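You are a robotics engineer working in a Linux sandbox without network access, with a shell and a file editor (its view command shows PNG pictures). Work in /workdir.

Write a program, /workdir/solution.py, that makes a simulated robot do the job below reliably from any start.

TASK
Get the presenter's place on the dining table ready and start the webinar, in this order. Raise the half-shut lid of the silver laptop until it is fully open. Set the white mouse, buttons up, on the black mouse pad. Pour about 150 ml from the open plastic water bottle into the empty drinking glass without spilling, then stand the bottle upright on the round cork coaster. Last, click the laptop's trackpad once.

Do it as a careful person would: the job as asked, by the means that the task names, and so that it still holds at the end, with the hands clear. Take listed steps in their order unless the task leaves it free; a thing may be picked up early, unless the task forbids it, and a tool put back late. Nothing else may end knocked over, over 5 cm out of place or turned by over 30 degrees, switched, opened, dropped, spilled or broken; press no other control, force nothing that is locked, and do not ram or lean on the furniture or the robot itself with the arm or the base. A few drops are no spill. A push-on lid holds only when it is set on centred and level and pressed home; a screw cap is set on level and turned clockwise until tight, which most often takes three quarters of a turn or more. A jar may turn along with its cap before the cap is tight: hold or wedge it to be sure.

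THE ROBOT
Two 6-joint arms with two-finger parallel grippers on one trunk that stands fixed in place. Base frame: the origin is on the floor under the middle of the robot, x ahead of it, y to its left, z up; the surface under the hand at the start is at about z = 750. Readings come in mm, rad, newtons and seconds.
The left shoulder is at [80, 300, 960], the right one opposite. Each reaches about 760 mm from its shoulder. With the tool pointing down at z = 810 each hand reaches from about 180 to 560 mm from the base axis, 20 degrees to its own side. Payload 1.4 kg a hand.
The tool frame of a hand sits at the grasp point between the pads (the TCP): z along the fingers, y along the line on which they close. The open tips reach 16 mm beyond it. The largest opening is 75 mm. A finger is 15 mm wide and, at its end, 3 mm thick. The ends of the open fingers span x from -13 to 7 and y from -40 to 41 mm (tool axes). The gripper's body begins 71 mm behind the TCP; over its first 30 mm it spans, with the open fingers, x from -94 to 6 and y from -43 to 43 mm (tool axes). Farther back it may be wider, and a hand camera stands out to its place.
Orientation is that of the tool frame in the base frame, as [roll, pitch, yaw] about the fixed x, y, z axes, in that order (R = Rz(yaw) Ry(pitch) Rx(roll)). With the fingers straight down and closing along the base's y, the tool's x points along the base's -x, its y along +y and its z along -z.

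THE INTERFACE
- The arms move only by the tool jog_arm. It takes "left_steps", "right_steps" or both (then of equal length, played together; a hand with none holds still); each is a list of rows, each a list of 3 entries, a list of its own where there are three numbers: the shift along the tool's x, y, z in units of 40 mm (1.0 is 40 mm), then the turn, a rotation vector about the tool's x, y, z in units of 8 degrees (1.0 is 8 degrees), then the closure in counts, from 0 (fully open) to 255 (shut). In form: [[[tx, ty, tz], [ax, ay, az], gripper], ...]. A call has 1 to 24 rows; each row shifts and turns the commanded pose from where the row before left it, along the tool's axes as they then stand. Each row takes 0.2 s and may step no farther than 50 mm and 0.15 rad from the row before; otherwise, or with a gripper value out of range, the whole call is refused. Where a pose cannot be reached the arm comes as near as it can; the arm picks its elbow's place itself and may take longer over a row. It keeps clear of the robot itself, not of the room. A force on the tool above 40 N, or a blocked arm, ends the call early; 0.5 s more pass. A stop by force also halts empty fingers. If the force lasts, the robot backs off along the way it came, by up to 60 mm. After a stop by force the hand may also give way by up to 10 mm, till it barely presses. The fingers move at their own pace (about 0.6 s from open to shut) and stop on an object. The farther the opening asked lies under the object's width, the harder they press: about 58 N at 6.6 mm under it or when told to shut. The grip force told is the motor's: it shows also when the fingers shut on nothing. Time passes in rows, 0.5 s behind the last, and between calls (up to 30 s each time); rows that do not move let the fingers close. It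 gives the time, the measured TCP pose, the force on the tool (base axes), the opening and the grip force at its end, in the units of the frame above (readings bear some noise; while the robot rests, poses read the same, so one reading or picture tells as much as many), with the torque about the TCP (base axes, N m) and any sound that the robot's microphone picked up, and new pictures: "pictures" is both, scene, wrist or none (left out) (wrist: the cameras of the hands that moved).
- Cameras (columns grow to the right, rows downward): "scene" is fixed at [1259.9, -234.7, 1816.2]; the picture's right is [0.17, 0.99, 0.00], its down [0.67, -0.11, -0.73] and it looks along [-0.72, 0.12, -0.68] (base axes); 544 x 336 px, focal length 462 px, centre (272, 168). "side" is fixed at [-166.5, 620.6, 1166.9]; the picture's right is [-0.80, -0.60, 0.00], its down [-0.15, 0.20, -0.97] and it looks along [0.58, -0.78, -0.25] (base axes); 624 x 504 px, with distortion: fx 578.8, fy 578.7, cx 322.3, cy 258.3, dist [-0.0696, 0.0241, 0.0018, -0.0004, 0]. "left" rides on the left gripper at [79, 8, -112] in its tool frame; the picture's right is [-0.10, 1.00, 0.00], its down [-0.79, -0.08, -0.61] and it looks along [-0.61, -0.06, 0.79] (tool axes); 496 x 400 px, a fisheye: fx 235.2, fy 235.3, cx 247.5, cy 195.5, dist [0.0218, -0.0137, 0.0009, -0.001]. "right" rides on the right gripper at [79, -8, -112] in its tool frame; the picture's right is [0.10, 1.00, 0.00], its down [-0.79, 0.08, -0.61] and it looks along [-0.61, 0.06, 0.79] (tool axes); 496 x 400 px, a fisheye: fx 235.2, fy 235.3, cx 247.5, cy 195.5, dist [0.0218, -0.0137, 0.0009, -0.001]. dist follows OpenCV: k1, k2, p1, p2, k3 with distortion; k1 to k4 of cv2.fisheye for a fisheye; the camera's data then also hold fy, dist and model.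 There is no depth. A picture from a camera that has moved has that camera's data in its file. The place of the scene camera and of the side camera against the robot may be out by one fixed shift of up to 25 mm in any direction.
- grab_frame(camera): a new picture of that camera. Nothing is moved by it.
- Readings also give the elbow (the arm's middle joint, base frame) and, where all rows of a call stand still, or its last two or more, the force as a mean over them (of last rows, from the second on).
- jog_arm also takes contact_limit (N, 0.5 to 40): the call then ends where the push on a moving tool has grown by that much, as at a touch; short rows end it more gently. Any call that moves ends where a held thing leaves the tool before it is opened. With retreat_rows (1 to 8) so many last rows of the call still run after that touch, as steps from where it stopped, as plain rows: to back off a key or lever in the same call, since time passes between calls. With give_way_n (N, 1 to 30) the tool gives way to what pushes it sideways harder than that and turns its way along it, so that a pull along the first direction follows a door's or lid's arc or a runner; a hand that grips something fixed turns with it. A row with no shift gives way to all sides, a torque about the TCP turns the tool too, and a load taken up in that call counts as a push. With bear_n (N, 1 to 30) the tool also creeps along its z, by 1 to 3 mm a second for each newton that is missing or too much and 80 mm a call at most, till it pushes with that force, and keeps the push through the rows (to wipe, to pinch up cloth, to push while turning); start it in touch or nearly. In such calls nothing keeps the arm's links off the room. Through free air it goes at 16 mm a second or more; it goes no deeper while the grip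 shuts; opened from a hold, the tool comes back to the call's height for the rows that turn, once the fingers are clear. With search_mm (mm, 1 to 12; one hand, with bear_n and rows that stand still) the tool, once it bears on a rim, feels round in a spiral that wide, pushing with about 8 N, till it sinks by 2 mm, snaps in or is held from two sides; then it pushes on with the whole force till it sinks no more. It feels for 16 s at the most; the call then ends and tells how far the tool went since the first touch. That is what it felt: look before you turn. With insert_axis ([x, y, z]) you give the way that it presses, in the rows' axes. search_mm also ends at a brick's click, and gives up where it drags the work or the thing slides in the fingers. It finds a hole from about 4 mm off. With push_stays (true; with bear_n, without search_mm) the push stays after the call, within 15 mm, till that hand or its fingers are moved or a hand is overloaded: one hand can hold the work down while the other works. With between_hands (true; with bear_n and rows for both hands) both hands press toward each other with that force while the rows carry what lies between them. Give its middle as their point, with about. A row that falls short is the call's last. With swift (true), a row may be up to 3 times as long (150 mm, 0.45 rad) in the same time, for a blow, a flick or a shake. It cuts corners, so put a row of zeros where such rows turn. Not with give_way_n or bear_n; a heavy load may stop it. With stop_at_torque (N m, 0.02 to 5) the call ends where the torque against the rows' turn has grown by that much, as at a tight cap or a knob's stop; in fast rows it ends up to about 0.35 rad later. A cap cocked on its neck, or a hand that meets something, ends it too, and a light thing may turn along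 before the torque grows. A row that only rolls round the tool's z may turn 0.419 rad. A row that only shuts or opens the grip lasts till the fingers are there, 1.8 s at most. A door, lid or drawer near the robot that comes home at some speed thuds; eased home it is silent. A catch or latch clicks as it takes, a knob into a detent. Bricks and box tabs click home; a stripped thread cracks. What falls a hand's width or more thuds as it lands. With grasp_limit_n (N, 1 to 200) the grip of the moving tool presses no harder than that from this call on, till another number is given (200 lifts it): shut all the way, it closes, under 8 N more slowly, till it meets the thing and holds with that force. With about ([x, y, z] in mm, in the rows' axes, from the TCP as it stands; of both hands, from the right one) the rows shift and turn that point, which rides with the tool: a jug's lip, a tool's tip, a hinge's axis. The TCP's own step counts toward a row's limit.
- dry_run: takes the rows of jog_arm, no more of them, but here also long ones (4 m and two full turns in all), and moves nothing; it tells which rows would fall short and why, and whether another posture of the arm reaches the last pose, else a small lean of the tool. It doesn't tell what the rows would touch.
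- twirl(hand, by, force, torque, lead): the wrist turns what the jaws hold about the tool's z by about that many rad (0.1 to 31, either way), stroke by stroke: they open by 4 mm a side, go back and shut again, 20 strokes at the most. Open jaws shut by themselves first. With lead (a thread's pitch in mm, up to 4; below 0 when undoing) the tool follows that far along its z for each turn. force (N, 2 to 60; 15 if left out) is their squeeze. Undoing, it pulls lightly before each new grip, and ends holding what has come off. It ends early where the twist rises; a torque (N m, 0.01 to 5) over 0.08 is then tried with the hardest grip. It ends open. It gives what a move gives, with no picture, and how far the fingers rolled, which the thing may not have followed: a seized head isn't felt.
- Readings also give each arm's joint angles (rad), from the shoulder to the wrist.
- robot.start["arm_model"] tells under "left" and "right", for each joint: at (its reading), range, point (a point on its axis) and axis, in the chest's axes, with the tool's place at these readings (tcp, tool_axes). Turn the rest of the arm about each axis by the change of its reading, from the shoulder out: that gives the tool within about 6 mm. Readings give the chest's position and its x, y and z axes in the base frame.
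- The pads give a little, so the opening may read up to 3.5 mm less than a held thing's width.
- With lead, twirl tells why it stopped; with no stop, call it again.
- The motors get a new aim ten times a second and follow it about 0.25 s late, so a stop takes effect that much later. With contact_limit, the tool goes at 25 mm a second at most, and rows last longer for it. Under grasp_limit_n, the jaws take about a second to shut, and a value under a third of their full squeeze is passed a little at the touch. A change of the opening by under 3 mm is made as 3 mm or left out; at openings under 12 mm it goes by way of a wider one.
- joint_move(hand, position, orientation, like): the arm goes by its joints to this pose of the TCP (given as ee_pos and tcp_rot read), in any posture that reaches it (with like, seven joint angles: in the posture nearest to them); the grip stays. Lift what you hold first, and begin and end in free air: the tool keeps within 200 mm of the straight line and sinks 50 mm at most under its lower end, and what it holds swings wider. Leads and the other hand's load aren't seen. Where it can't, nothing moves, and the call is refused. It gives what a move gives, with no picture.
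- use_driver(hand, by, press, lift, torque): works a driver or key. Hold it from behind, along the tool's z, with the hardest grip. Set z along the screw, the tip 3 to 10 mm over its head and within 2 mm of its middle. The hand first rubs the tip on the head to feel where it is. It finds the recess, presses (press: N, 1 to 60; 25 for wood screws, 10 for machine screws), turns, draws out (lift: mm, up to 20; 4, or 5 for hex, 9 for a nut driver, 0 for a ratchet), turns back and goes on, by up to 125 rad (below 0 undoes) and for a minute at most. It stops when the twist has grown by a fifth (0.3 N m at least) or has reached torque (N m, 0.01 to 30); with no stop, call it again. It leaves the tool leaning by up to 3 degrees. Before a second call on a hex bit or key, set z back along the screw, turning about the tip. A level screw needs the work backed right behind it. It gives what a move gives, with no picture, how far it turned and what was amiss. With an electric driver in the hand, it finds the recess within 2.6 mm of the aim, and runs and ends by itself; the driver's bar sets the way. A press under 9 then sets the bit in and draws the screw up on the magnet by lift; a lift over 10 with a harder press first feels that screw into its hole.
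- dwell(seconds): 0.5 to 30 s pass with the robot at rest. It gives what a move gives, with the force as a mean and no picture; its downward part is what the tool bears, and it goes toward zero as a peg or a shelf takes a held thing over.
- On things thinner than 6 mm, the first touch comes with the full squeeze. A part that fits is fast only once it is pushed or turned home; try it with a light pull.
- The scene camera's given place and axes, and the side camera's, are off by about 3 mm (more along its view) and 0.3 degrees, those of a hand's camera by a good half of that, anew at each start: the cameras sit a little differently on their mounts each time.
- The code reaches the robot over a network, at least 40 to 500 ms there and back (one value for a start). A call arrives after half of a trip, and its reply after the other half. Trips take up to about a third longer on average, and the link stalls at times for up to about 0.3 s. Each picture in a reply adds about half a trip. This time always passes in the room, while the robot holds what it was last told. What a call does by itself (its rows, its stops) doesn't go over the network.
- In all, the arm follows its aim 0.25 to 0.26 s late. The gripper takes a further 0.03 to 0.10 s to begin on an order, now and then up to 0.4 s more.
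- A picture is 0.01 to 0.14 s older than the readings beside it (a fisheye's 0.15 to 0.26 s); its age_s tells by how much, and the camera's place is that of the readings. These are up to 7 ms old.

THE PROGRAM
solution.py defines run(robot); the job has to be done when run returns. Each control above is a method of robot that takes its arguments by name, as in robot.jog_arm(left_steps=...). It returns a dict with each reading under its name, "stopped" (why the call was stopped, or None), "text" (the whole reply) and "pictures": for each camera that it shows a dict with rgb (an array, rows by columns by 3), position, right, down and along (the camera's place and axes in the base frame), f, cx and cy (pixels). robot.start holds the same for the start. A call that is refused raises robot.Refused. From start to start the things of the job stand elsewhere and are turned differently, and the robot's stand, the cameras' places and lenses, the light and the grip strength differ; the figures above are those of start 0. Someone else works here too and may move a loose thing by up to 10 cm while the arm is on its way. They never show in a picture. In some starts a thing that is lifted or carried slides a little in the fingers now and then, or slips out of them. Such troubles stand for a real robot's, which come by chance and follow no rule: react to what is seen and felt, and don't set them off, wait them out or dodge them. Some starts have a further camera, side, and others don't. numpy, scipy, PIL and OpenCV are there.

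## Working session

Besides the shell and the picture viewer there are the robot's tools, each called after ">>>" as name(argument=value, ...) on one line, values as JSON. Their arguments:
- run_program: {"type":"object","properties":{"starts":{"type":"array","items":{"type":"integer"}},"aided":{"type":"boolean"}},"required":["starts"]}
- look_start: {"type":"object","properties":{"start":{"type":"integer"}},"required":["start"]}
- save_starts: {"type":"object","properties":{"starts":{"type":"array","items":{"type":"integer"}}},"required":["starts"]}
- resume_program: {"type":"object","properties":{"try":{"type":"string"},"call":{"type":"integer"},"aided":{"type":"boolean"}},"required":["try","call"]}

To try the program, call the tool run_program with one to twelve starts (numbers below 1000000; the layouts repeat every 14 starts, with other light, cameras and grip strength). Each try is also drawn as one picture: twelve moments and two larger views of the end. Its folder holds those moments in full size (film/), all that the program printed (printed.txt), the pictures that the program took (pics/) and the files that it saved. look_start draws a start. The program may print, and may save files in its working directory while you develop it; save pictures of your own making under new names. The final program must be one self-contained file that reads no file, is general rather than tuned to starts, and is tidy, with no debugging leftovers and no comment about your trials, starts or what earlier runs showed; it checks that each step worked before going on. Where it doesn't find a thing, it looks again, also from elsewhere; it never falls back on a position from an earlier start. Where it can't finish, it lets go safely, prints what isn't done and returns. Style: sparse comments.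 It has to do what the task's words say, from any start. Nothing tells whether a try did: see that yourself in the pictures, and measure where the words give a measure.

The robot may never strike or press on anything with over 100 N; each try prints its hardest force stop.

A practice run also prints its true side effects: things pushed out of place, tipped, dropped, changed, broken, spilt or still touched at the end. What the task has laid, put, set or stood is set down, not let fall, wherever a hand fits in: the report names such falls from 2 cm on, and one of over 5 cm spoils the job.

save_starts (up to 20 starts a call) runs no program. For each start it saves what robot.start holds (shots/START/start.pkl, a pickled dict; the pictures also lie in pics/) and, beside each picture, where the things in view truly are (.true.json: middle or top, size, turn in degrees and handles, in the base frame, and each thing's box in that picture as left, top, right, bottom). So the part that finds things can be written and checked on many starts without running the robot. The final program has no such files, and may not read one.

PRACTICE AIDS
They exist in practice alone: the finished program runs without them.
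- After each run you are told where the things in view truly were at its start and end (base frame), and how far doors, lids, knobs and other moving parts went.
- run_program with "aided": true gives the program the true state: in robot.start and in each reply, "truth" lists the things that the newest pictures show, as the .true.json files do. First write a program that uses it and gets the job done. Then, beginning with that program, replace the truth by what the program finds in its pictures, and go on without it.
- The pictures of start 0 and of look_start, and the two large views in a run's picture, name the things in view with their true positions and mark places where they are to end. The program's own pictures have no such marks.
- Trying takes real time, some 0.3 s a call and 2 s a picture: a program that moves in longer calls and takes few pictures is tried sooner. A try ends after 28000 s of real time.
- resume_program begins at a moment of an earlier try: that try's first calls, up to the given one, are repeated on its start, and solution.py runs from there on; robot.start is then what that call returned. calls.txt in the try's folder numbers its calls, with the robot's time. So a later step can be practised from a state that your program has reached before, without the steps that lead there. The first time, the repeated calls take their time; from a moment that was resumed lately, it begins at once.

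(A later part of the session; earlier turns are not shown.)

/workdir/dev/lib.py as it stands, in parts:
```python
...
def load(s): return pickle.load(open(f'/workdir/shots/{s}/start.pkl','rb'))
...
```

```bash
cd /workdir && cat dev/logwrap.py dev/replay.py dev/dump.py; ls runs/038_start125 runs/038_start125/film; ls runs/038_start125/pics | tail -12
```

```text
import pickle as _pickle, traceback as _tb, time as _time
np.set_printoptions(precision=1,suppress=True,linewidth=200)
_NAMES={'glass':'drinking glass','bottle':'water bottle','coaster':'cork coaster','pad':'mouse pad','mouse':'computer mouse','laptop':'laptop lid'}
class _Log:
    def __init__(self, robot):
        self._r=robot; self.start=robot.start; self.Refused=robot.Refused; self.notes=[]; self.T={}; self.trace=[]
        self.log=[('start',None,self.start)]
    def __getattr__(self,name):
        f=getattr(self._r,name)
        def call(**k):
            r=f(**k); self.log.append((name,k,r))
            self.T.update({t['name']:t for t in r.get('truth') or []})
            if r.get('heard'): self.say('HEARD',r['heard'])
            if r.get('stopped'): self.say('STOP',r['stopped'][:100])
            return r
        return call
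    def say(self,*a): self.trace.append(f'{len(self.log)-1} '+' '.join(str(x) for x in a))
    def errs(self,at):
        out=[]
        for n,s in at.items():
            t=self.T.get(_NAMES[n])
            if t is None: out.append(f'{n[:3]} {s[:2].round()}');continue
            d=s[:2]-np.array(t['pivot' if n=='laptop' else 'centre'][:2])
            out.append(f'{n[:3]} {d[0]:.0f},{d[1]:.0f}'+(f' {np.degrees(s[3]):.1f}/{t["now"]}' if n=='laptop' else ''))
        return '; '.join(out)
_L=None
def _wrap(cls,name,show):
    f=getattr(cls,name)
    def g(self,*a,**k):
        t0=_time.process_time()
        try: r=f(self,*a,**k)
        except Exception as e:
            _L.say(name,'!!',type(e).__name__,str(e)[:80],show(self,a,None) if name=='check' else '');raise
        _L.say(name,show(self,a,r),f'[{_time.process_time()-t0:.0f}s]');return r
    setattr(cls,name,g)
_fmt=lambda x:str([np.round(y,2).tolist() if not isinstance(y,str) else y for y in x if not (isinstance(y,np.ndarray) and y.ndim>1)])
_wrap(Watch,'check',lambda s,a,r:f'{a} '+_L.errs(s.at))
_wrap(Watch,'survey',lambda s,a,r:f'{s.lost} '+_L.errs(s.at))
_wrap(Watch,'seek',lambda s,a,r:f'{a} '+_L.errs(s.at))
_wrap(Job,'choose',lambda s,a,r:a[0].__name__+_fmt(r))
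_wrap(Job,'plan_bottle',lambda s,a,r:_fmt(r))
_wrap(Job,'reach',lambda s,a,r:f'{a[:2]} err {s.rig.pose(a[0])[0]-a[2]()[0][-1]}')
_wrap(Job,'take',lambda s,a,r:f'{a[:2]} gap {s.width} weigh {s.rig.weigh(a[0]):.2f} z {s.rig.pose(a[0])[0][2]:.0f} {_L.T.get(_NAMES[a[1]],{}).get("foot_top_z")}')
_wrap(Job,'carry',lambda s,a,r:f'err {s.rig.pose(s.hand)[0]-a[0]}')
_wrap(Job,'set_down',lambda s,a,r:f'{a[0]}')
def _grip(s,a,r):
    p,R=s.rig.pose(s.hand);foot,axis=bottle_grip(*s.grip);t=_L.T.get('water bottle')
    return f'{np.degrees(s.grip[0]):.1f} {np.array(s.grip[1:])} tilt {np.degrees(np.arccos((R@axis)[2])):.1f} load {s.rig.load[s.hand]:.2f}'+(f' true {t["tilt"]} err {p+R@(foot+106.5*axis)-t["centre"]}' if t else '')
_wrap(Job,'sight_grip',_grip)
_wrap(Job,'plan_pour',lambda s,a,r:f'{np.degrees(r[:2])} cost {r[2][0][0]:.1f} eye {(lambda p,R:p+R@CAMERA_AT)(*fk(other_hand(s.hand),r[2][0][1]))-s.at["glass"]}')
def _gauge(s,a,r):
    v=a[0];_L.notes.append(('gauge',len(_L.log)-1,v.pos,v.R,s.glass,s.before.pos,s.before.R))
    return f'{r} wet {s.wet} t {_L.log[-2][2].get("time_s")} tilt {_L.T.get("water bottle",{}).get("tilt")}'
_wrap(Gauge,'update',_gauge)
for _n in ('open_lid','move_mouse','pour','stand_bottle','click','put_aside'): _wrap(Job,_n,lambda s,a,r:f'END t={s.rig.read["time_s"]}')
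def _try(f):
    def g(self):
        try: f(self)
        except (Trouble,Again): raise
        except Exception: print(_tb.format_exc()[-1200:]);raise
    return g
Job.work,Job.finish=_try(Job.work),_try(Job.finish)
_run=run
def run(robot):
    global _L
    L=_L=_Log(robot)
    try: _run(L)
    except Exception: print(_tb.format_exc()[-900:])
    finally:
        _pickle.dump(L.log,open('log.pkl','wb')); _pickle.dump(L.notes,open('notes.pkl','wb')); open('trace.txt','w').write('\n'.join(L.trace)+'\n')
# replays a run offline through the current solution.py; usage: exec then replay(run)
exec(open('/workdir/dev/lib.py').read())
class Replay:
    class Refused(Exception): pass
    def __init__(s,run):
        s.old=pickle.load(open(f'/workdir/runs/{run}/log.pkl','rb'));s.start=s.old[0][2];s.log=[s.old[0]];s.notes=[]
    def __getattr__(s,name):
        def call(**k):
            s.log.append(s.old[len(s.log)]);assert s.log[-1][0]==name,(len(s.log),name);return s.log[-1][2]
        return call
def aims(run):
    log=pickle.load(open(f'/workdir/runs/{run}/log.pkl','rb'));r=log[0][2];out=[]
    told=lambda r,h:(np.array(r[h+'_ee_pos']),Rotation.from_euler('xyz',r[h+'_tcp_rot']).as_matrix())
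    A={h:told(r,h) for h in SIDE}
    for n,(name,k,r) in enumerate(log):
        if name=='joint_move': A[k['hand']]=(np.array(k['position']),Rotation.from_euler('xyz',k['orientation']).as_matrix())
        if name!='jog_arm':continue
        for h in SIDE:
            if h+'_steps' in k:
                p,R=A[h]
                for t,w,_ in k[h+'_steps']: p=p+R@np.array(t)*40;R=R@expm(np.array(w)*np.radians(8))
                A[h]=(p,R) if not r['stopped'] else told(r,h)
                out.append((n,h,(p,R),told(r,h),r,k))
    return out
def tr(r): return {t['name']:t for t in (r.get('truth') or [])}
def homes(V): return {v.hand:v.q for v in V[:4] if v.hand}
def calibrated(run,nsurvey=15):
    V=load_views(run);cal=Calibration(homes(V));cal.survey(V[:nsurvey] if V[3].name=='side' else V[:nsurvey-1]);n=nsurvey if V[3].name=='side' else nsurvey-1
    for v in V[n:]: cal.register(v)
    return V,cal
RUNS=sorted([os.path.basename(p) for p in glob.glob('/workdir/runs/00[89]_start*')],key=lambda r:int(r.split('start')[1]))
def cached(run):
    f=f'/workdir/cache/{run}.pkl'
    if not os.path.exists(f):
        V,cal=calibrated(run)
        try: notes=dict((c,n) for n,c in pickle.load(open(f'/workdir/runs/{run}/notes.pkl','rb')))
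        except Exception: notes={}
        T={}
        for v in V:
            v.note=notes.get(v.call);T=dict(T,**{t['name']:t for t in v.truth or []});v.T=T;v.reading={k:x for k,x in v.reading.items() if k not in('pictures','truth')}
        pickle.dump(([dict(v.__dict__,grey=None) for v in V],cal.x,cal.grain,cal.known),open(f,'wb'))
    D,x,grain,known=pickle.load(open(f,'rb'));V=[]
    for d in D:
        v=View.__new__(View);v.__dict__.update(d);v.edges={};v.grey=v.rgb.astype(np.float32).mean(-1);V.append(v)
    cal=Calibration(homes(V));cal.x[:]=x;cal.grain,cal.known=grain,known
    return V,cal
def upright(v,c,size=(150,170),px=0.5,gamma=0.7):
    c=np.array(c,float);d=unit(c-v.pos);r=unit(np.cross(d,UP));u=np.cross(r,d)
    a,b=np.meshgrid(np.arange(-size[0]/2,size[0]/2,px),np.arange(size[1]/2,-size[1]/2,-px))
    uv=v.project(c+a[...,None]*r+b[...,None]*u).astype(np.float32)
    return cv2.remap(bgr(v,1,gamma),uv,None,cv2.INTER_CUBIC)
def label(im,s): cv2.putText(im,str(s),(3,14),0,0.45,(0,255,255),1);return im

NAMES={'glass':'drinking glass','bottle':'water bottle','coaster':'cork coaster','pad':'mouse pad','mouse':'computer mouse','laptop':'laptop lid'}
def true_state(T,name):
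    t=T[NAMES[name]]
    if name=='laptop': return laptop_from(t).state
    s=np.r_[t['centre'][:2],750.]
    return np.r_[s,np.radians(t['yaw']+(90 if name=='mouse' else 60))] if name in('mouse','pad') else s
def err(name,s,T):
    d=s-true_state(T,name)
    if name=='laptop': d[2]=(d[2]+np.pi)%(2*np.pi)-np.pi;d[2:]=np.degrees(d[2:]);return d.round(1).tolist()
    if len(d)==4: m=np.pi if name=='mouse' else 2*np.pi;d[3]=np.degrees((d[3]+m/2)%m-m/2)
    return np.delete(d,2).round(1).tolist()
import pickle,sys,numpy as np
np.set_printoptions(precision=1,suppress=True,linewidth=200)
L=pickle.load(open(f'runs/{sys.argv[1]}/log.pkl','rb'))
a,b=int(sys.argv[2]),int(sys.argv[3])
for i in range(a,min(b+1,len(L))):
    n,k,r=L[i]
    if n=='grab_frame': continue
    hs=[h for h in('left','right') if k and (h+'_steps' in k or k.get('hand')==h)]
    first=r['text'].split('\n')[0][:230] if len(sys.argv)>4 else ''
    print(i,n,hs,len(k.get(hs[0]+'_steps',[])) if hs else '',f"t{r['time_s']}",'L',r['left_ee_pos'],r['left_contact_force'],'R',r['right_ee_pos'],r['right_contact_force'],r['stopped'] or '',first)
runs/038_start125:
calls.txt
film
film.png
log.pkl
notes.pkl
pics
printed.txt
solution.py
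trace.txt

runs/038_start125/film:
00_0s.png
01_38s.png
02_77s.png
03_105s.png
04_122s.png
05_156s.png
06_178s.png
07_216s.png
08_294s.png
09_315s.png
10_336s.png
11_372s.png
341_left.json
341_left.png
342_side.json
342_side.png
348_scene.json
348_scene.png
349_right.json
349_right.png
350_left.json
350_left.png
351_side.json
351_side.png
```

View /workdir/runs/038_start125/film.png

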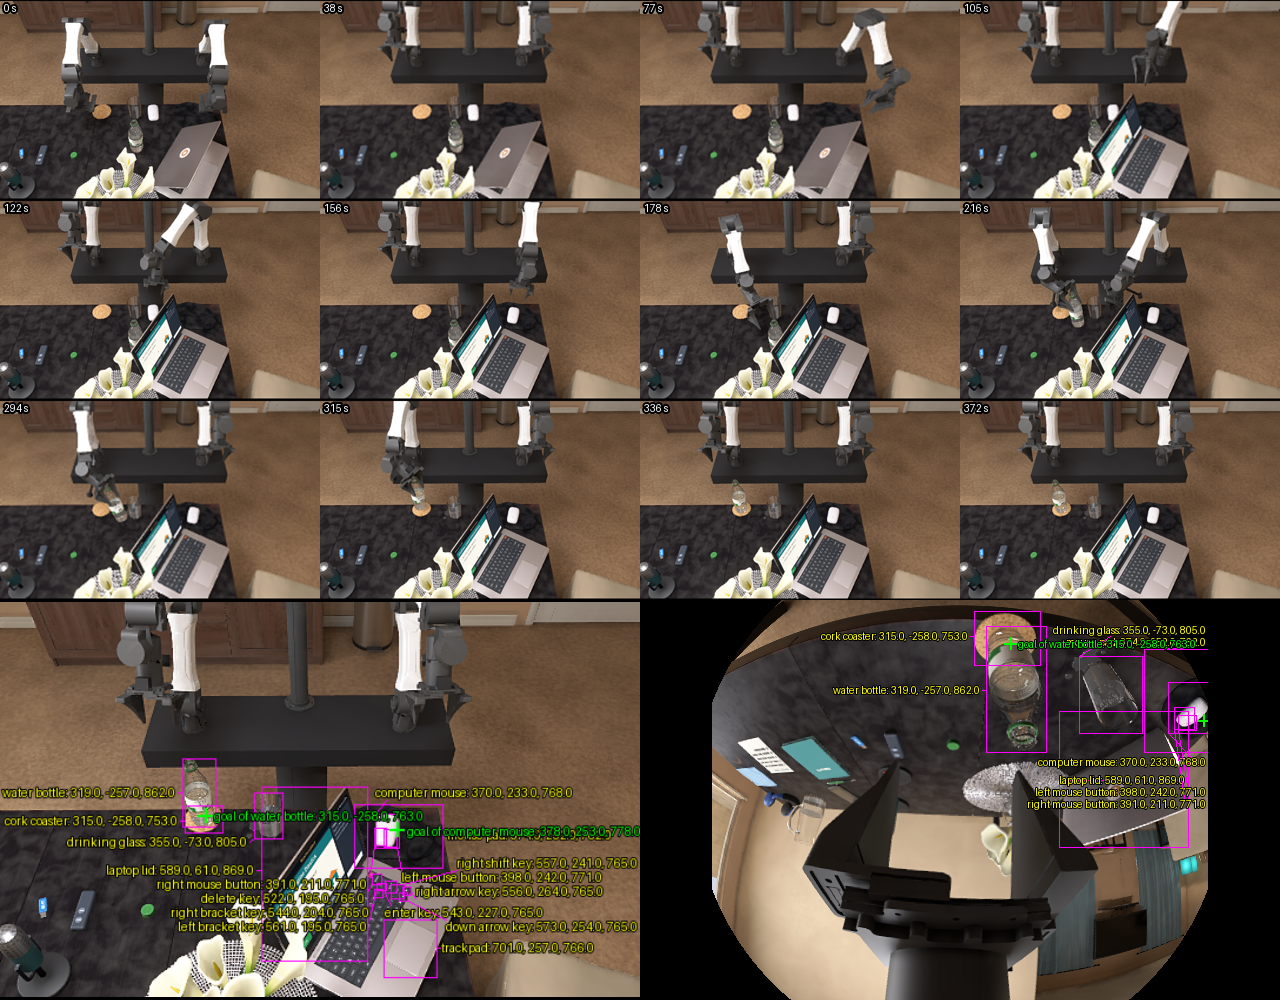

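```bash
cd /workdir && for s in 125 127 132; do echo == $s; grep -v "^[0-9]* update" runs/038_start$s/trace.txt | sed -n '/plan_bottle/,/stand_bottle END/p' | cut -c1-190; done
```

```text
== 125
123 plan_bottle ['right', [0.31, 105.0, 14.0], 0.63, 0] [2s]
129 check () lap [605.  93.]; bot [553. -57.]; gla [353. -74.]; coa [ 334. -255.]; pad [373. 251.]; mou [365. 231.] [2s]
134 check () lap [605.  93.]; bot [553. -57.]; gla [353. -74.]; coa [ 334. -255.]; pad [373. 251.]; mou [365. 231.] [1s]
139 check ('bottle',) lap [605.  93.]; bot [554. -57.]; gla [353. -74.]; coa [ 334. -255.]; pad [373. 251.]; mou [365. 231.] [1s]
145 check ('bottle',) lap [605.  93.]; bot [553. -57.]; gla [353. -74.]; coa [ 334. -255.]; pad [373. 251.]; mou [365. 231.] [2s]
147 reach ('right', 'bottle') err [-0.4 -0.2  0.3] [6s]
152 take ('right', 'bottle') gap 60.7 weigh 0.41 z 860 None [0s]
153 sight_grip 15.7 [89.2 10. ] tilt 10.0 load 0.41 [0s]
153 plan_pour [105. -45.] cost 5.9 eye [-10.4 216.  136.3] [1s]
158 check () lap [605.  93.]; gla [353. -74.]; coa [ 334. -255.]; pad [373. 251.]; mou [365. 231.] [1s]
163 check () lap [605.  93.]; gla [353. -74.]; coa [ 334. -255.]; pad [373. 251.]; mou [365. 231.] [1s]
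164 carry err [16.2  0.8 18.5] [3s]
169 check () lap [605.  93.]; gla [353. -74.]; coa [ 334. -255.]; pad [373. 251.]; mou [365. 231.] [1s]
174 check ('glass',) lap [605.  93.]; gla [351. -75.]; coa [ 334. -255.]; pad [373. 251.]; mou [365. 231.] [1s]
179 check ('glass',) lap [605.  93.]; gla [352. -76.]; coa [ 334. -255.]; pad [373. 251.]; mou [365. 231.] [1s]
179 sight_grip 21.2 [123.4   0.4] tilt 40.1 load 0.41 [1s]
264 pour END t=288.3 [24s]
270 check !! Again the coaster has moved ('coaster',) lap [605.  93.]; gla [352. -76.]; coa [ 319. -260.]; pad [373. 251.]; mou [365. 231.]
270 stand_bottle !! Again the coaster has moved 
275 check ('coaster',) lap [605.  93.]; gla [352. -76.]; coa [ 316. -260.]; pad [373. 251.]; mou [365. 231.] [1s]
276 sight_grip 29.0 [134.9  -9.5] tilt 8.3 load 0.36 [0s]
277 carry err [ 2.  -1.2  0.5] [0s]
281 check () lap [605.  93.]; gla [352. -76.]; coa [ 316. -260.]; pad [373. 251.]; mou [365. 231.] [1s]
281 sight_grip 38.0 [138.9   8.2] tilt 9.1 load 0.36 [1s]
285 set_down !! Again the bottle is not over its place 
285 stand_bottle !! Again the bottle is not over its place 
290 check ('coaster',) lap [605.  93.]; gla [352. -76.]; coa [ 317. -259.]; pad [373. 251.]; mou [365. 231.] [1s]
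291 sight_grip 39.1 [139.1  10.6] tilt 6.7 load 0.36 [0s]
292 carry err [-0.6  0.5  0.1] [0s]
296 check () lap [605.  93.]; gla [352. -76.]; coa [ 317. -259.]; pad [373. 251.]; mou [365. 231.] [1s]
296 sight_grip 37.5 [140.1  10.3] tilt 1.6 load 0.36 [1s]
303 set_down [ 316.6 -259.4  756. ] [0s]
307 check ('bottle',) lap [605.  93.]; gla [352. -76.]; coa [ 317. -259.]; pad [373. 251.]; mou [365. 231.]; bot [ 318. -258.] [1s]
307 stand_bottle END t=328.3 [6s]
== 127
117 plan_bottle ['right', [0.14, 105.0, 5.0], 0.46, 0] [1s]
123 check () lap [642. 214.]; bot [730.  32.]; gla [ 611. -158.]; coa [ 756. -231.]; pad [365. 160.]; mou [372. 145.] [1s]
128 check ('bottle',) lap [642. 214.]; bot [730.  33.]; gla [ 611. -158.]; coa [ 756. -231.]; pad [365. 160.]; mou [372. 145.] [1s]
137 check ('bottle',) lap [642. 214.]; bot [731.  33.]; gla [ 611. -158.]; coa [ 756. -231.]; pad [365. 160.]; mou [372. 145.] [1s]
139 reach ('right', 'bottle') err [-0.3 -0.4  0. ] [5s]
143 STOP stopped in row 10 (right hand): the arm was blocked; the commanded pose is now the measured one
145 STOP stopped in row 11 (right hand): the arm was blocked; the commanded pose is now the measured one
145 take ('right', 'bottle') gap 62.9 weigh 0.47 z 850 None [0s]
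146 sight_grip 11.3 [105.8   6.5] tilt 7.9 load 0.47 [0s]
146 plan_pour [ 75. -60.] cost 8.0 eye [-52.9 215.1 166.4] [2s]
156 check () lap [642. 214.]; gla [ 611. -158.]; coa [ 756. -231.]; pad [365. 160.]; mou [372. 145.] [1s]
161 check () lap [642. 214.]; gla [ 611. -158.]; coa [ 756. -231.]; pad [365. 160.]; mou [372. 145.] [1s]
166 check () lap [642. 214.]; gla [ 611. -158.]; coa [ 756. -231.]; pad [365. 160.]; mou [372. 145.] [1s]
167 carry err [-1.7 -1.1  4.6] [5s]
173 check () lap [642. 214.]; gla [ 611. -158.]; coa [ 756. -231.]; pad [365. 160.]; mou [372. 145.] [1s]
178 check ('glass',) lap [642. 214.]; gla [ 610. -154.]; coa [ 756. -231.]; pad [365. 160.]; mou [372. 145.] [1s]
183 check ('glass',) lap [642. 214.]; gla [ 611. -158.]; coa [ 756. -231.]; pad [365. 160.]; mou [372. 145.] [1s]
183 sight_grip 13.8 [112.6  13.2] tilt 41.6 load 0.44 [1s]
252 pour END t=318.0 [23s]
259 check ('coaster',) lap [642. 214.]; gla [ 611. -158.]; coa [ 754. -232.]; pad [365. 160.]; mou [372. 145.] [1s]
260 sight_grip 15.4 [113.7   5.8] tilt 4.7 load 0.29 [0s]
261 carry err [-1.7  0.8  7.6] [0s]
265 check () lap [642. 214.]; gla [ 611. -158.]; coa [ 754. -232.]; pad [365. 160.]; mou [372. 145.] [1s]
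265 sight_grip 16.0 [115.9  15.4] tilt 1.6 load 0.29 [1s]
269 set_down !! Again the bottle is not over its place 
269 stand_bottle !! Again the bottle is not over its place 
274 check ('coaster',) lap [642. 214.]; gla [ 611. -158.]; coa [ 754. -231.]; pad [365. 160.]; mou [372. 145.] [1s]
275 sight_grip 16.5 [114.7  12. ] tilt 1.5 load 0.29 [0s]
280 carry err [-2.1 -0.3  0.9] [0s]
284 check () lap [642. 214.]; gla [ 611. -158.]; coa [ 754. -231.]; pad [365. 160.]; mou [372. 145.] [1s]
284 sight_grip 16.9 [115.3  15.2] tilt 0.6 load 0.23 [1s]
293 set_down [ 754.  -231.1  756. ] [0s]
297 check ('bottle',) lap [642. 214.]; gla [ 611. -158.]; coa [ 754. -231.]; pad [365. 160.]; mou [372. 145.]; bot [ 750. -232.] [1s]
297 stand_bottle END t=370.7 [6s]
== 132
120 plan_bottle ['right', [0.31, 105.0, 14.0], -0.01, 0] [1s]
126 check () lap [555.  -9.]; bot [ 553. -307.]; gla [ 421. -152.]; coa [ 309. -367.]; pad [325. 148.]; mou [316. 129.] [2s]
131 check ('bottle',) lap [555.  -9.]; bot [ 553. -307.]; gla [ 421. -152.]; coa [ 309. -367.]; pad [325. 148.]; mou [316. 129.] [1s]
137 check ('bottle',) lap [555.  -9.]; bot [ 553. -307.]; gla [ 421. -152.]; coa [ 309. -367.]; pad [325. 148.]; mou [316. 129.] [1s]
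140 reach ('right', 'bottle') err [-0.4  0.3 -0.3] [5s]
143 take ('right', 'bottle') gap 60.7 weigh 0.41 z 868 None [0s]
144 sight_grip 20.7 [102.3  11.9] tilt 1.7 load 0.41 [0s]
144 plan_pour [ 90. -45.] cost 7.3 eye [-99.1 208.6 154.9] [1s]
149 check () lap [555.  -9.]; gla [ 421. -152.]; coa [ 309. -367.]; pad [325. 148.]; mou [316. 129.] [1s]
150 carry err [ 1.5 -0.7 -4.2] [2s]
155 check () lap [555.  -9.]; gla [ 421. -152.]; coa [ 309. -367.]; pad [325. 148.]; mou [316. 129.] [1s]
160 check ('glass',) lap [555.  -9.]; gla [ 422. -152.]; coa [ 309. -367.]; pad [325. 148.]; mou [316. 129.] [1s]
165 check ('glass',) lap [555.  -9.]; gla [ 423. -153.]; coa [ 309. -367.]; pad [325. 148.]; mou [316. 129.] [1s]
165 sight_grip 19.2 [103.8  13.2] tilt 45.0 load 0.41 [1s]
230 pour END t=279.0 [19s]
237 check ('coaster',) lap [555.  -9.]; gla [ 423. -153.]; coa [ 309. -368.]; pad [325. 148.]; mou [316. 129.] [1s]
238 sight_grip 20.2 [103.9  13.2] tilt 2.4 load 0.32 [0s]
240 carry err [0.2 1.3 0.5] [0s]
244 check () lap [555.  -9.]; gla [ 423. -153.]; coa [ 309. -368.]; pad [325. 148.]; mou [316. 129.] [1s]
244 sight_grip 18.1 [113.7  22. ] tilt 2.3 load 0.32 [1s]
248 set_down !! Again the bottle is not over its place 
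248 stand_bottle !! Again the bottle is not over its place 
253 check ('coaster',) lap [555.  -9.]; gla [ 423. -153.]; coa [ 307. -368.]; pad [325. 148.]; mou [316. 129.] [1s]
254 sight_grip 18.6 [113.2  21.9] tilt 2.2 load 0.32 [0s]
255 carry err [-0.8 -1.  -2.1] [0s]
259 check () lap [555.  -9.]; gla [ 423. -153.]; coa [ 307. -368.]; pad [325. 148.]; mou [316. 129.] [1s]
259 sight_grip 18.7 [113.2  21.9] tilt 0.7 load 0.32 [1s]
266 set_down [ 307.3 -367.9  756. ] [0s]
270 check ('bottle',) lap [555.  -9.]; gla [ 423. -153.]; coa [ 307. -368.]; pad [325. 148.]; mou [316. 129.]; bot [ 309. -366.] [1s]
270 stand_bottle END t=325.8 [6s]
```

```bash
cd /workdir && export OMP_NUM_THREADS=1 OPENBLAS_NUM_THREADS=1 && cat src/see.py
```

```text
def edge_map(view, blur):
    """For each pixel: the doubled direction of its edge, and the direction in which it gets brighter."""
    if blur not in view.edges:
        image = cv2.GaussianBlur(np.log(view.rgb.astype(np.float32) + 25), (0, 0), 0.6)
        gx, gy = cv2.Scharr(image, -1, 1, 0) / 32, cv2.Scharr(image, -1, 0, 1) / 32
        xx, yy, xy = (gx * gx).sum(-1), (gy * gy).sum(-1), (gx * gy).sum(-1)
        free = cv2.erode(view.free, np.ones((5, 5), np.uint8), borderValue=0)
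        scale = 2 * cv2.GaussianBlur(xx + yy, (0, 0), 2 + blur) + 2 * np.median((xx + yy)[free > 0]) + 1e-9
        doubled = cv2.GaussianBlur(np.dstack([yy - xx, -2 * xy]), (0, 0), blur) / scale[..., None]
        rise = cv2.GaussianBlur(np.dstack([gx.mean(-1), gy.mean(-1)]), (0, 0), blur) * (2.5 * blur + 1)
        rise /= np.sqrt((rise ** 2).sum(-1, keepdims=True) + 0.25)
        view.edges[blur] = (np.dstack([doubled, rise]) * free[..., None]).astype(np.float32)
    return view.edges[blur]


def outline_scores(view, outline, blur):
    """How well edges lie along an outline: points, tangents (anticlockwise), and how much brighter the inside is."""
    points, tangents, brighter = outline
    uv = view.project(points)
    dx, dy = np.moveaxis(unit(view.project(points + tangents) - uv), -1, 0)
    e = np.moveaxis(lookup(edge_map(view, blur), uv), -1, 0)
    return e[0] * (dx * dx - dy * dy) + e[1] * 2 * dx * dy + brighter * (e[2] * dy - e[3] * dx)


def outline_score(view, outline, blur):
    return outline_scores(view, outline, blur).mean(-1)


def joined(*parts):
    return (np.concatenate([p[0] for p in parts], 1), np.concatenate([p[1] for p in parts], 1),
            np.concatenate([np.full(p[0].shape[1], p[2]) for p in parts]))


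def level_unit(angle):
    return np.stack([np.cos(angle), np.sin(angle), 0 * angle], -1)


def ring(eye, foot, z, radius, count, span=(-np.pi, np.pi), brighter=0.0):
    """Part of a level circle over each foot; angle 0 faces the eye."""
    to = eye - foot
    out = level_unit(np.arctan2(to[:, 1:2], to[:, :1]) + span[0] + (np.arange(count) + 0.5) / count * (span[1] - span[0]))
    return foot[:, None] + z * UP + radius * out, np.cross(UP, out), brighter


def flanks(eye, foot, z, profile):
    """Both sides of an upright round body's silhouette."""
    to, radius = eye - foot, np.interp(z, *profile)
    slope = np.interp(z + 0.5, *profile) - np.interp(z - 0.5, *profile)
    half = np.arccos(np.clip((radius + slope * (to[:, 2:] - z)) / np.hypot(to[:, :1], to[:, 1:2]), -1, 1))
    out = level_unit(np.arctan2(to[:, 1:2], to[:, :1]) + np.hstack([half, -half]))
    z, radius, slope = (np.tile(a, 2)[:, None] for a in (z, radius, slope))
    return foot[:, None] + z * UP + radius * out, UP + slope * out, 0.0


def glass_outline(eye, S):
    foot = S[:, :3]
    return joined(ring(eye, foot, GLASS_TOP, GLASS_R - 0.5, 28), ring(eye, foot, 2, GLASS_FOOT_R - 1, 8, (-1.5, 1.5)),
                  flanks(eye, foot, np.linspace(10, 102, 9), ([0, GLASS_TOP], [GLASS_FOOT_R, GLASS_R])))


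def bottle_outline(eye, S):
    foot, front = S[:, :3], (-1.2, 1.2)
    return joined(flanks(eye, foot, np.r_[10:140:16, 152, 164, 176, 204], (BOTTLE_Z, BOTTLE_R)),
                  ring(eye, foot, 66, 32, 8, front, 0.5), ring(eye, foot, 110.5, 32, 8, front, -0.5), ring(eye, foot, 2, 29, 5, front),
                  ring(eye, foot, 198, 15, 6, (-1.8, 1.8)), ring(eye, foot, BOTTLE_TOP, 12.5, 8))


def coaster_outline(eye, S):
    return joined(ring(eye, S[:, :3], COASTER_TOP, COASTER_R, 14, (np.pi / 2, 3 * np.pi / 2), 1),
                  ring(eye, S[:, :3], 2, COASTER_R, 14, (-np.pi / 2, np.pi / 2), 1))


def pad_outline(eye, S):
    t = np.linspace(0, 2 * np.pi, 49)
    egg = np.stack([PAD_HALF[0] * np.cos(t), PAD_HALF[1] * np.sin(t) * (1 - 0.17 * np.cos(t)), 0 * t + PAD_TOP - 1], -1)
    t = np.linspace(1.7, 2 * np.pi - 1.7, 11)
    rest = np.stack([84 + 36 * np.cos(t), 56 * np.sin(t), 0 * t + PAD_TOP + 2], -1)
    turn = np.swapaxes(rot(2, S[:, 3]), 1, 2)
    return joined(*[(S[:, None, :3] + (c[1:] + c[:-1]) / 2 @ turn, unit(np.diff(c, axis=0)) @ turn, b) for c, b in ((egg, -0.7), (rest, 0))])


def mouse_outline(eye, S):
    """The silhouette of a rounded box."""
    half, turn, power = np.r_[MOUSE_SIZE[:2] / 2, 10.5], rot(2, S[:, 3]), 1.365
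    middle = S[:, :3] + 7.5 * UP
    sight = unit((eye - middle)[:, None] @ turn)
    around = level_unit((np.arange(28) + 0.5) * np.pi / 14)
    normal = around * np.abs(around) ** 1.3 / half ** 1.5
    normal = unit(normal - (normal * sight).sum(-1, keepdims=True) * sight)
    reach = np.abs(half * normal)
    rim = half * np.sign(normal) * (reach / np.linalg.norm(reach, power, -1, True)) ** (power - 1)
    back = np.swapaxes(turn, 1, 2)
    return middle[:, None] + rim @ back, np.cross(sight, normal) @ back, 1.0


def laptop_outline(eye, S):
    hinge = np.c_[S[:, :2], np.full(len(S), TABLE + HINGE_Z)][:, None]
    parts, s = [], np.linspace(0.06, 0.94, 10)[:, None]
    lid, base = (np.swapaxes(rot(2, S[:, 2]) @ rot(0, angle), 1, 2) for angle in (S[:, 3], 0 * S[:, 3]))
    for turn, half, near, far, height, edges in ((lid, LAPTOP_WIDTH / 2, -9, LAPTOP_DEPTH, 8, 4), (base, LAPTOP_WIDTH / 2, 0, LAPTOP_DEPTH, -1, 3),
                                                 (base, 139, 22, 131, 3, 3)):
        corners = np.array([[half, near, height], [half, far, height], [-half, far, height], [-half, near, height]])
        for a, b in zip(corners[:edges], np.roll(corners, -1, 0)):
            parts.append((hinge + (a + s * (b - a)) @ turn, np.tile(unit(b - a), (len(s), 1)) @ turn, 0.0))
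    return joined(*parts)


OUTLINE = {"glass": glass_outline, "bottle": bottle_outline, "coaster": coaster_outline,
           "pad": pad_outline, "mouse": mouse_outline, "laptop": laptop_outline}
FREEDOM = {"glass": [1, 1, 0], "bottle": [1, 1, 0], "coaster": [1, 1, 0],
           "pad": [1, 1, 0, 0.015], "mouse": [1, 1, 0, 0.03], "laptop": [1, 1, 0.006, 0.008]}


def support(views, name, states, blur):
    """Each view's score for each state of the thing."""
    states = np.atleast_2d(states)
    return np.array([np.concatenate([outline_score(view, OUTLINE[name](view.pos, states[k:k + 4000]), blur)
                                     for k in range(0, len(states), 4000)]) for view in views])


def climb(score, state, spread, blurs=(2, 1.2, 0.7)):
    """Random search that narrows in on the best state; gives it and its score."""
    rng = np.random.default_rng(0)
    for blur in np.repeat(blurs, 3):
        S = state + spread * rng.normal(0, 1, (25 * np.count_nonzero(spread), len(state)))
        top = S[np.argsort(-score(S, blur))[:len(S) // 7]]
        state, spread = top.mean(0), 0.35 * spread + 0.65 * top.std(0)
    return state, score(state[None], blurs[-1])[0]


def refine(views, name, state, reach=5.0):
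    return climb(lambda S, blur: support(views, name, S, blur).sum(0), state, reach * np.array(FREEDOM[name]))[0]


def peaks(states, scores, count, apart):
    found, scores = [], scores.copy()
    for _ in range(count):
        found.append(states[scores.argmax()])
        scores[np.linalg.norm(states[:, :2] - found[-1][:2], axis=1) < apart] = -np.inf
    return found


def search(views, name, places):
    """The thing's likeliest states among the places."""
    S = places
    if name == "pad":
        round_end = sum(outline_score(view, ring(view.pos, places, PAD_TOP, 92, 36, brighter=-0.7), 2) for view in views)
        turns = np.radians(np.arange(0, 360, 10))
        S = np.vstack([np.c_[p + 35 * level_unit(turns), turns] for p in peaks(places, round_end, 12, 12)])
    elif name == "mouse":
        S = np.vstack([np.c_[places[::3], np.full(len(places[::3]), a)] for a in np.radians(np.arange(0, 180, 30))])
    return [refine(views, name, seed) for seed in peaks(S, support(views, name, S, 2).sum(0), 6, 25)]


def bare_table(views, places, z=0.0):
    """Whether views see the dark table top through each place."""
    votes = seeing = 0
    for view in views:
        coarse = GRID[::6, ::6].reshape(-1, 3)
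        below = view.sample(view.grey, coarse)[view.sample(view.free, coarse, True) > 0]
        if len(below) > 100:
            free = view.sample(view.free, places + z * UP, True) > 0
            votes = votes + (free & (view.sample(view.grey, places + z * UP) < 1.9 * np.percentile(below, 25) + 5))
            seeing = seeing + free
    return votes > 0.3 * seeing


def search_laptop(views, angle):
    """Starts from bright patches of the laptop's size that have table around them."""
    step = 4
    places = GRID[::step, ::step]
    bare = bare_table(views, places, 10).astype(np.float32)
    offsets = np.stack(np.meshgrid(*[np.arange(-32, 33) * step * CELL] * 2, 0, indexing="ij"), -1)[:, :, 0]
    states, scores = [], []
    for yaw in np.radians(np.arange(0, 180, 6)):
        out = (np.abs(offsets @ rot(2, yaw))[..., :2] - [LAPTOP_WIDTH / 2, LAPTOP_DEPTH / 2]).max(-1)
        inside, around = out < -6, (out > 6) & (out < 32)
        scores.append(cv2.filter2D(bare, -1, around / around.sum() - 2 * inside / inside.sum(), borderType=cv2.BORDER_CONSTANT).ravel())
        states.append(np.c_[places.reshape(-1, 3)[:, :2], np.full(bare.size, yaw)])
    found = []
    for x, y, yaw in peaks(np.vstack(states), np.hstack(scores), 3, 60):
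        for turn in (yaw, yaw + np.pi):
            hinge = np.array([x, y]) - LAPTOP_DEPTH / 2 * rot(2, turn)[:2, 1]
            state, _ = climb(lambda S, blur: support(views, "laptop", S, blur).sum(0), np.r_[hinge, turn, angle],
                             np.array([14, 14, 0.07, 0.2]), (5, 3.5, 2))
            found.append(refine(views, "laptop", state))
    return found


def likeliest_lid(views, state):
    states = np.c_[np.tile(state[:3], (60, 1)), np.radians(np.linspace(15, 133, 60))]
    return states[support(views, "laptop", states, 2).sum(0).argmax()]


def fit_grip(views, pose, grip):
    """The held bottle's pitch, height and depth in the hand."""
    usual = np.r_[grip, 0, 0]

    def score(S, blur):
        axes = pose[1] @ rot(2, S[:, 4]) @ np.swapaxes(tool_axes(0, S[:, 0]), 1, 2)
        foot = pose[0] + np.c_[0 * S[:, 3], S[:, 3], -S[:, 2]] @ pose[1].T - S[:, 1:2] * axes[..., 2]
        back, total = np.swapaxes(axes, 1, 2), -0.01 * (((S - usual) / [0.1, 12, 8, 1.5, 0.02]) ** 2).sum(1)
        for view in views:
            eye = np.einsum("ni,nij->nj", view.pos - foot, axes)
            points, tangents, brighter = bottle_outline(eye, 0 * eye)
            total += outline_score(view, (foot[:, None] + points @ back, tangents @ back, brighter), blur)
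        return total

    spread = np.array([0.06, 6, 5, 1.5, 0.02])
    S = usual + 2 * spread * np.random.default_rng(0).normal(0, 1, (3000, 5)) * [1, 1, 1, 0.5, 0.5]
    state, _ = max((climb(score, seed, 0.6 * spread) for seed in [usual, *S[np.argsort(-score(S, 2))[:8]]]), key=lambda f: f[1])
    return tuple(state[:3])


def surface_scores(view, empty, glass):
    """For each of LEVELS: how much a water surface shows there that the picture of the empty glass lacks."""
    out = ring(view.pos, glass[None], 0, 1, 48)[0] - glass
    points = glass + LEVELS[:, None, None] * UP + inner_radius(LEVELS)[:, None, None] * out
    tangents = np.cross(UP, out)
    now, before = (outline_scores(v, (points, tangents, 0), 1.2) for v in (view, empty))
    gain = now - np.maximum(before, 0)
    near, far = gain[:, 15:33].mean(1), np.roll(gain, 24, 1)[:, 15:33].mean(1)
    return near + far + np.minimum(near, far)


class Gauge:
    """Follows the rising water in the glass through the pictures of a camera at rest.

    Splashes can look like a surface, so none counts above the height that the water can have reached."""

    def __init__(self, view, glass, level):
        self.before, self.glass, self.level = view, glass, level
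        self.evidence, self.ceiling = -np.abs(LEVELS - level), level + 20
        self.wet, self.outline = False, 0.0

    def update(self, view):
        last, self.outline = self.outline, support([view], "glass", self.glass, 1.2).item()
        if self.outline < 0.6 * last:
            raise Again("the glass is no longer in its place")
        scores = surface_scores(view, self.before, self.glass)
        rise = LEVELS[:, None] - LEVELS
        cost = np.where(rise < 0, -0.3 * rise, 0.01 * rise + 0.001 * rise ** 2)
        self.evidence = (self.evidence - cost).max(1) + np.maximum(scores - 0.3, 0) * (LEVELS < self.ceiling)
        k = self.evidence.argmax()
        self.level, self.wet = LEVELS[k], self.wet or scores[k] > 0.5 or scores.max() > 0.8
        self.ceiling += 12 * self.wet
        return self.level
```

```bash
cd /workdir && python3 - <<'E'
import pickle,numpy as np
np.set_printoptions(precision=1,suppress=True,linewidth=200)
L=pickle.load(open('runs/038_start125/log.pkl','rb'))
for i in range(146,304):
    n,k,r=L[i]
    if n=='grab_frame':
        if i<181 or i>260: print(i,'pic',k['camera'])
        continue
    hs=[h for h in('left','right') if k and (h+'_steps' in k or k.get('hand')==h)]
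    if 181<i<258 and i%6>1: continue
    print(i,n,hs,len(k.get(hs[0]+'_steps',[])),r['time_s'],r['right_ee_pos'],r['right_finger_gap'],r['right_grasp_force'],r['right_contact_force'],r['stopped'] or '',r.get('heard') or '')
E
```

```text
146 jog_arm ['right'] 2 184.7 [529.5, -74.3, 866.8] 75.0 0.0 [-2.3, -2.2, 1.3]  
147 jog_arm ['right'] 8 186.9 [567.9, -45.6, 851.8] 75.0 0.1 [-4.0, -2.1, 2.4]  
148 jog_arm ['right'] 3 188.7 [568.2, -45.3, 850.2] 60.7 35.9 [-2.8, -1.1, 1.6]  
149 jog_arm ['right'] 10 191.3 [562.4, -48.9, 854.8] 60.7 36.2 [2.6, 0.4, -7.8]  
150 jog_arm ['right'] 9 193.7 [559.9, -51.0, 865.0] 60.7 35.8 [0.1, 0.8, -7.3]  
151 jog_arm ['right'] 6 195.5 [557.2, -52.6, 864.6] 60.7 36.7 [0.5, 0.0, -8.2]  
152 jog_arm ['right'] 6 197.3 [554.0, -53.8, 864.0] 60.7 35.8 [2.0, 1.2, -7.1]  
153 pic right
154 jog_arm ['right'] 11 202.1 [509.2, -89.0, 884.5] 61.9 36.9 [3.5, 2.6, -4.1]  
155 pic scene
156 pic right
157 pic left
158 pic side
159 jog_arm ['right'] 8 206.1 [441.0, -141.5, 882.8] 61.9 37.4 [3.0, 2.0, -3.4]  
160 pic scene
161 pic right
162 pic left
163 pic side
164 jog_arm ['right'] 5 209.3 [405.0, -157.4, 882.2] 61.9 37.2 [3.5, 0.1, -2.7]  
165 jog_arm ['left'] 15 213.4 [404.8, -157.4, 882.2] 61.9 36.5 [2.4, 1.3, -1.3]  
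166 pic scene
167 pic right
168 pic left
169 pic side
170 jog_arm ['left'] 3 216.2 [404.7, -157.3, 882.2] 61.9 36.9 [2.2, 0.1, -3.2]  
171 pic scene
172 pic right
173 pic left
174 pic side
175 jog_arm ['right'] 21 222.6 [402.6, -178.9, 872.4] 61.8 36.6 [-2.4, -1.2, -1.5]  
176 pic scene
177 pic right
178 pic left
179 pic side
180 pic left
181 jog_arm ['right'] 11 227.7 [369.5, -178.9, 871.3] 61.8 36.3 [-2.2, -2.4, -4.4]  
187 jog_arm ['right'] 3 231.9 [381.6, -166.6, 879.7] 61.8 36.4 [-1.6, -0.1, -4.6]  
193 jog_arm ['right'] 3 235.8 [380.1, -169.1, 869.3] 61.8 35.6 [-2.0, -0.7, -2.0]  
199 jog_arm ['right'] 3 239.8 [380.2, -172.9, 861.6] 61.8 35.9 [-2.3, -2.0, -2.9]  
205 jog_arm ['right'] 3 243.8 [381.8, -174.7, 872.2] 61.8 36.0 [-3.6, -3.2, -5.0]  
211 jog_arm ['right'] 3 247.7 [382.1, -175.9, 880.7] 61.7 36.0 [-5.2, -4.5, -3.9]  
217 jog_arm ['right'] 4 252.2 [381.6, -176.5, 889.2] 61.7 36.3 [-0.5, -1.9, -5.3]  
223 jog_arm ['right'] 4 256.6 [381.6, -175.4, 898.0] 61.7 35.7 [-1.3, -1.7, -3.3]  
229 jog_arm ['right'] 3 260.9 [382.2, -174.2, 908.6] 61.7 36.2 [-1.6, -3.7, -4.2]  
235 jog_arm ['right'] 3 264.9 [381.0, -173.7, 911.3] 61.7 35.8 [-1.6, -3.8, -4.5]  
241 jog_arm ['right'] 3 268.9 [380.9, -173.5, 912.8] 61.7 35.8 [-0.8, 0.0, -2.3]  
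247 jog_arm ['right'] 2 272.6 [381.1, -173.0, 915.1] 61.7 35.6 [-1.3, -3.3, -3.6]  
253 jog_arm ['right'] 2 276.1 [380.8, -172.7, 913.3] 61.7 36.1 [-1.0, -3.3, -3.2]  
259 jog_arm ['right'] 2 279.5 [380.7, -172.7, 913.9] 61.7 35.3 [0.4, -0.9, -3.5]  
261 jog_arm ['right'] 11 282.4 [384.4, -164.2, 884.6] 61.7 35.4 [3.9, 3.0, -4.8]  
262 pic left
263 jog_arm ['right'] 3 283.7 [384.4, -164.3, 884.5] 61.7 35.6 [2.4, 2.0, -4.5]  
264 jog_arm ['right'] 20 288.3 [385.2, -168.4, 905.5] 61.7 36.1 [0.2, 0.0, 0.8]  
265 jog_arm ['left'] 3 289.5 [385.1, -168.4, 905.4] 61.7 35.3 [1.0, 0.9, -0.5]  
266 jog_arm ['left'] 18 294.1 [384.9, -168.5, 905.1] 61.7 35.6 [0.0, 0.0, -0.7]  
267 pic scene
268 pic right
269 pic left
270 pic side
271 jog_arm ['left'] 3 296.9 [384.8, -168.5, 905.0] 61.7 35.2 [0.2, 0.5, -1.6]  
272 pic scene
273 pic right
274 pic left
275 pic side
276 pic right
277 jog_arm ['right'] 14 302.7 [315.4, -267.8, 918.1] 61.5 34.2 [2.2, -1.1, -2.4]  
278 pic scene
279 pic right
280 pic left
281 pic side
282 jog_arm ['right'] 2 306.4 [315.9, -264.6, 917.0] 61.5 34.5 [-3.3, -0.1, -5.0]  
283 jog_arm ['right'] 2 307.3 [320.0, -261.8, 917.5] 61.5 34.1 [-2.5, 1.5, -4.7]  
284 jog_arm ['right'] 2 308.3 [323.7, -259.2, 917.2] 61.5 34.0 [-2.1, 0.1, -3.9]  
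285 jog_arm ['right'] 2 309.3 [323.8, -255.7, 916.1] 61.5 34.5 [-2.4, 0.4, -4.0]  
286 jog_arm ['left'] 3 310.5 [323.9, -255.7, 916.1] 61.5 34.3 [-1.5, -0.3, -5.2]  
287 pic scene
288 pic right
289 pic left
290 pic side
291 pic right
292 jog_arm ['right'] 7 314.9 [322.2, -252.2, 910.1] 61.5 34.8 [-1.3, 1.2, -3.5]  
293 pic scene
294 pic right
295 pic left
296 pic side
297 jog_arm ['right'] 2 318.8 [325.0, -254.9, 907.9] 61.5 33.6 [0.1, -0.3, -0.7]  
298 jog_arm ['right'] 2 319.7 [324.2, -254.3, 905.9] 61.5 34.7 [0.8, -0.4, -1.8]  
299 jog_arm ['right'] 2 320.8 [323.3, -253.6, 905.5] 61.5 33.9 [0.8, -0.5, -1.7]  
300 jog_arm ['right'] 6 322.6 [323.0, -253.6, 888.0] 61.5 34.4 [-1.1, 0.4, 0.2]  
301 jog_arm ['right'] 3 323.7 [322.8, -253.6, 887.5] 61.5 34.4 [-0.5, -0.3, 3.4]  
302 jog_arm ['right'] 3 325.9 [322.8, -253.3, 887.7] 75.0 0.0 [0.1, 0.2, -0.7]  
303 jog_arm ['right'] 8 328.3 [283.4, -310.8, 938.9] 75.0 0.0 [-1.5, 3.0, -1.2]  
```

```bash
cd /workdir && python3 - <<'E'
import pickle,numpy as np,cv2
L=pickle.load(open('runs/038_start125/log.pkl','rb'))
def pic(i):
    k=L[i][1]['camera'];im=L[i][2]['pictures'][k]['rgb'][:,:,::-1].copy()
    im=(255*(im/255.)**0.75).astype(np.uint8)
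    if k=='scene': im=im[100:330,90:375]
    im=cv2.resize(im,(397,320),interpolation=cv2.INTER_AREA);cv2.putText(im,f'{i} {k}',(3,14),0,0.5,(0,255,255),1);return im
ids=[153,158,156,163,174,179,177,178,262,268,269,270]
cv2.imwrite('view/a.png',np.vstack([np.hstack([pic(i) for i in ids[k:k+4]]) for k in range(0,12,4)]))
E
```

```text
(no output)
```

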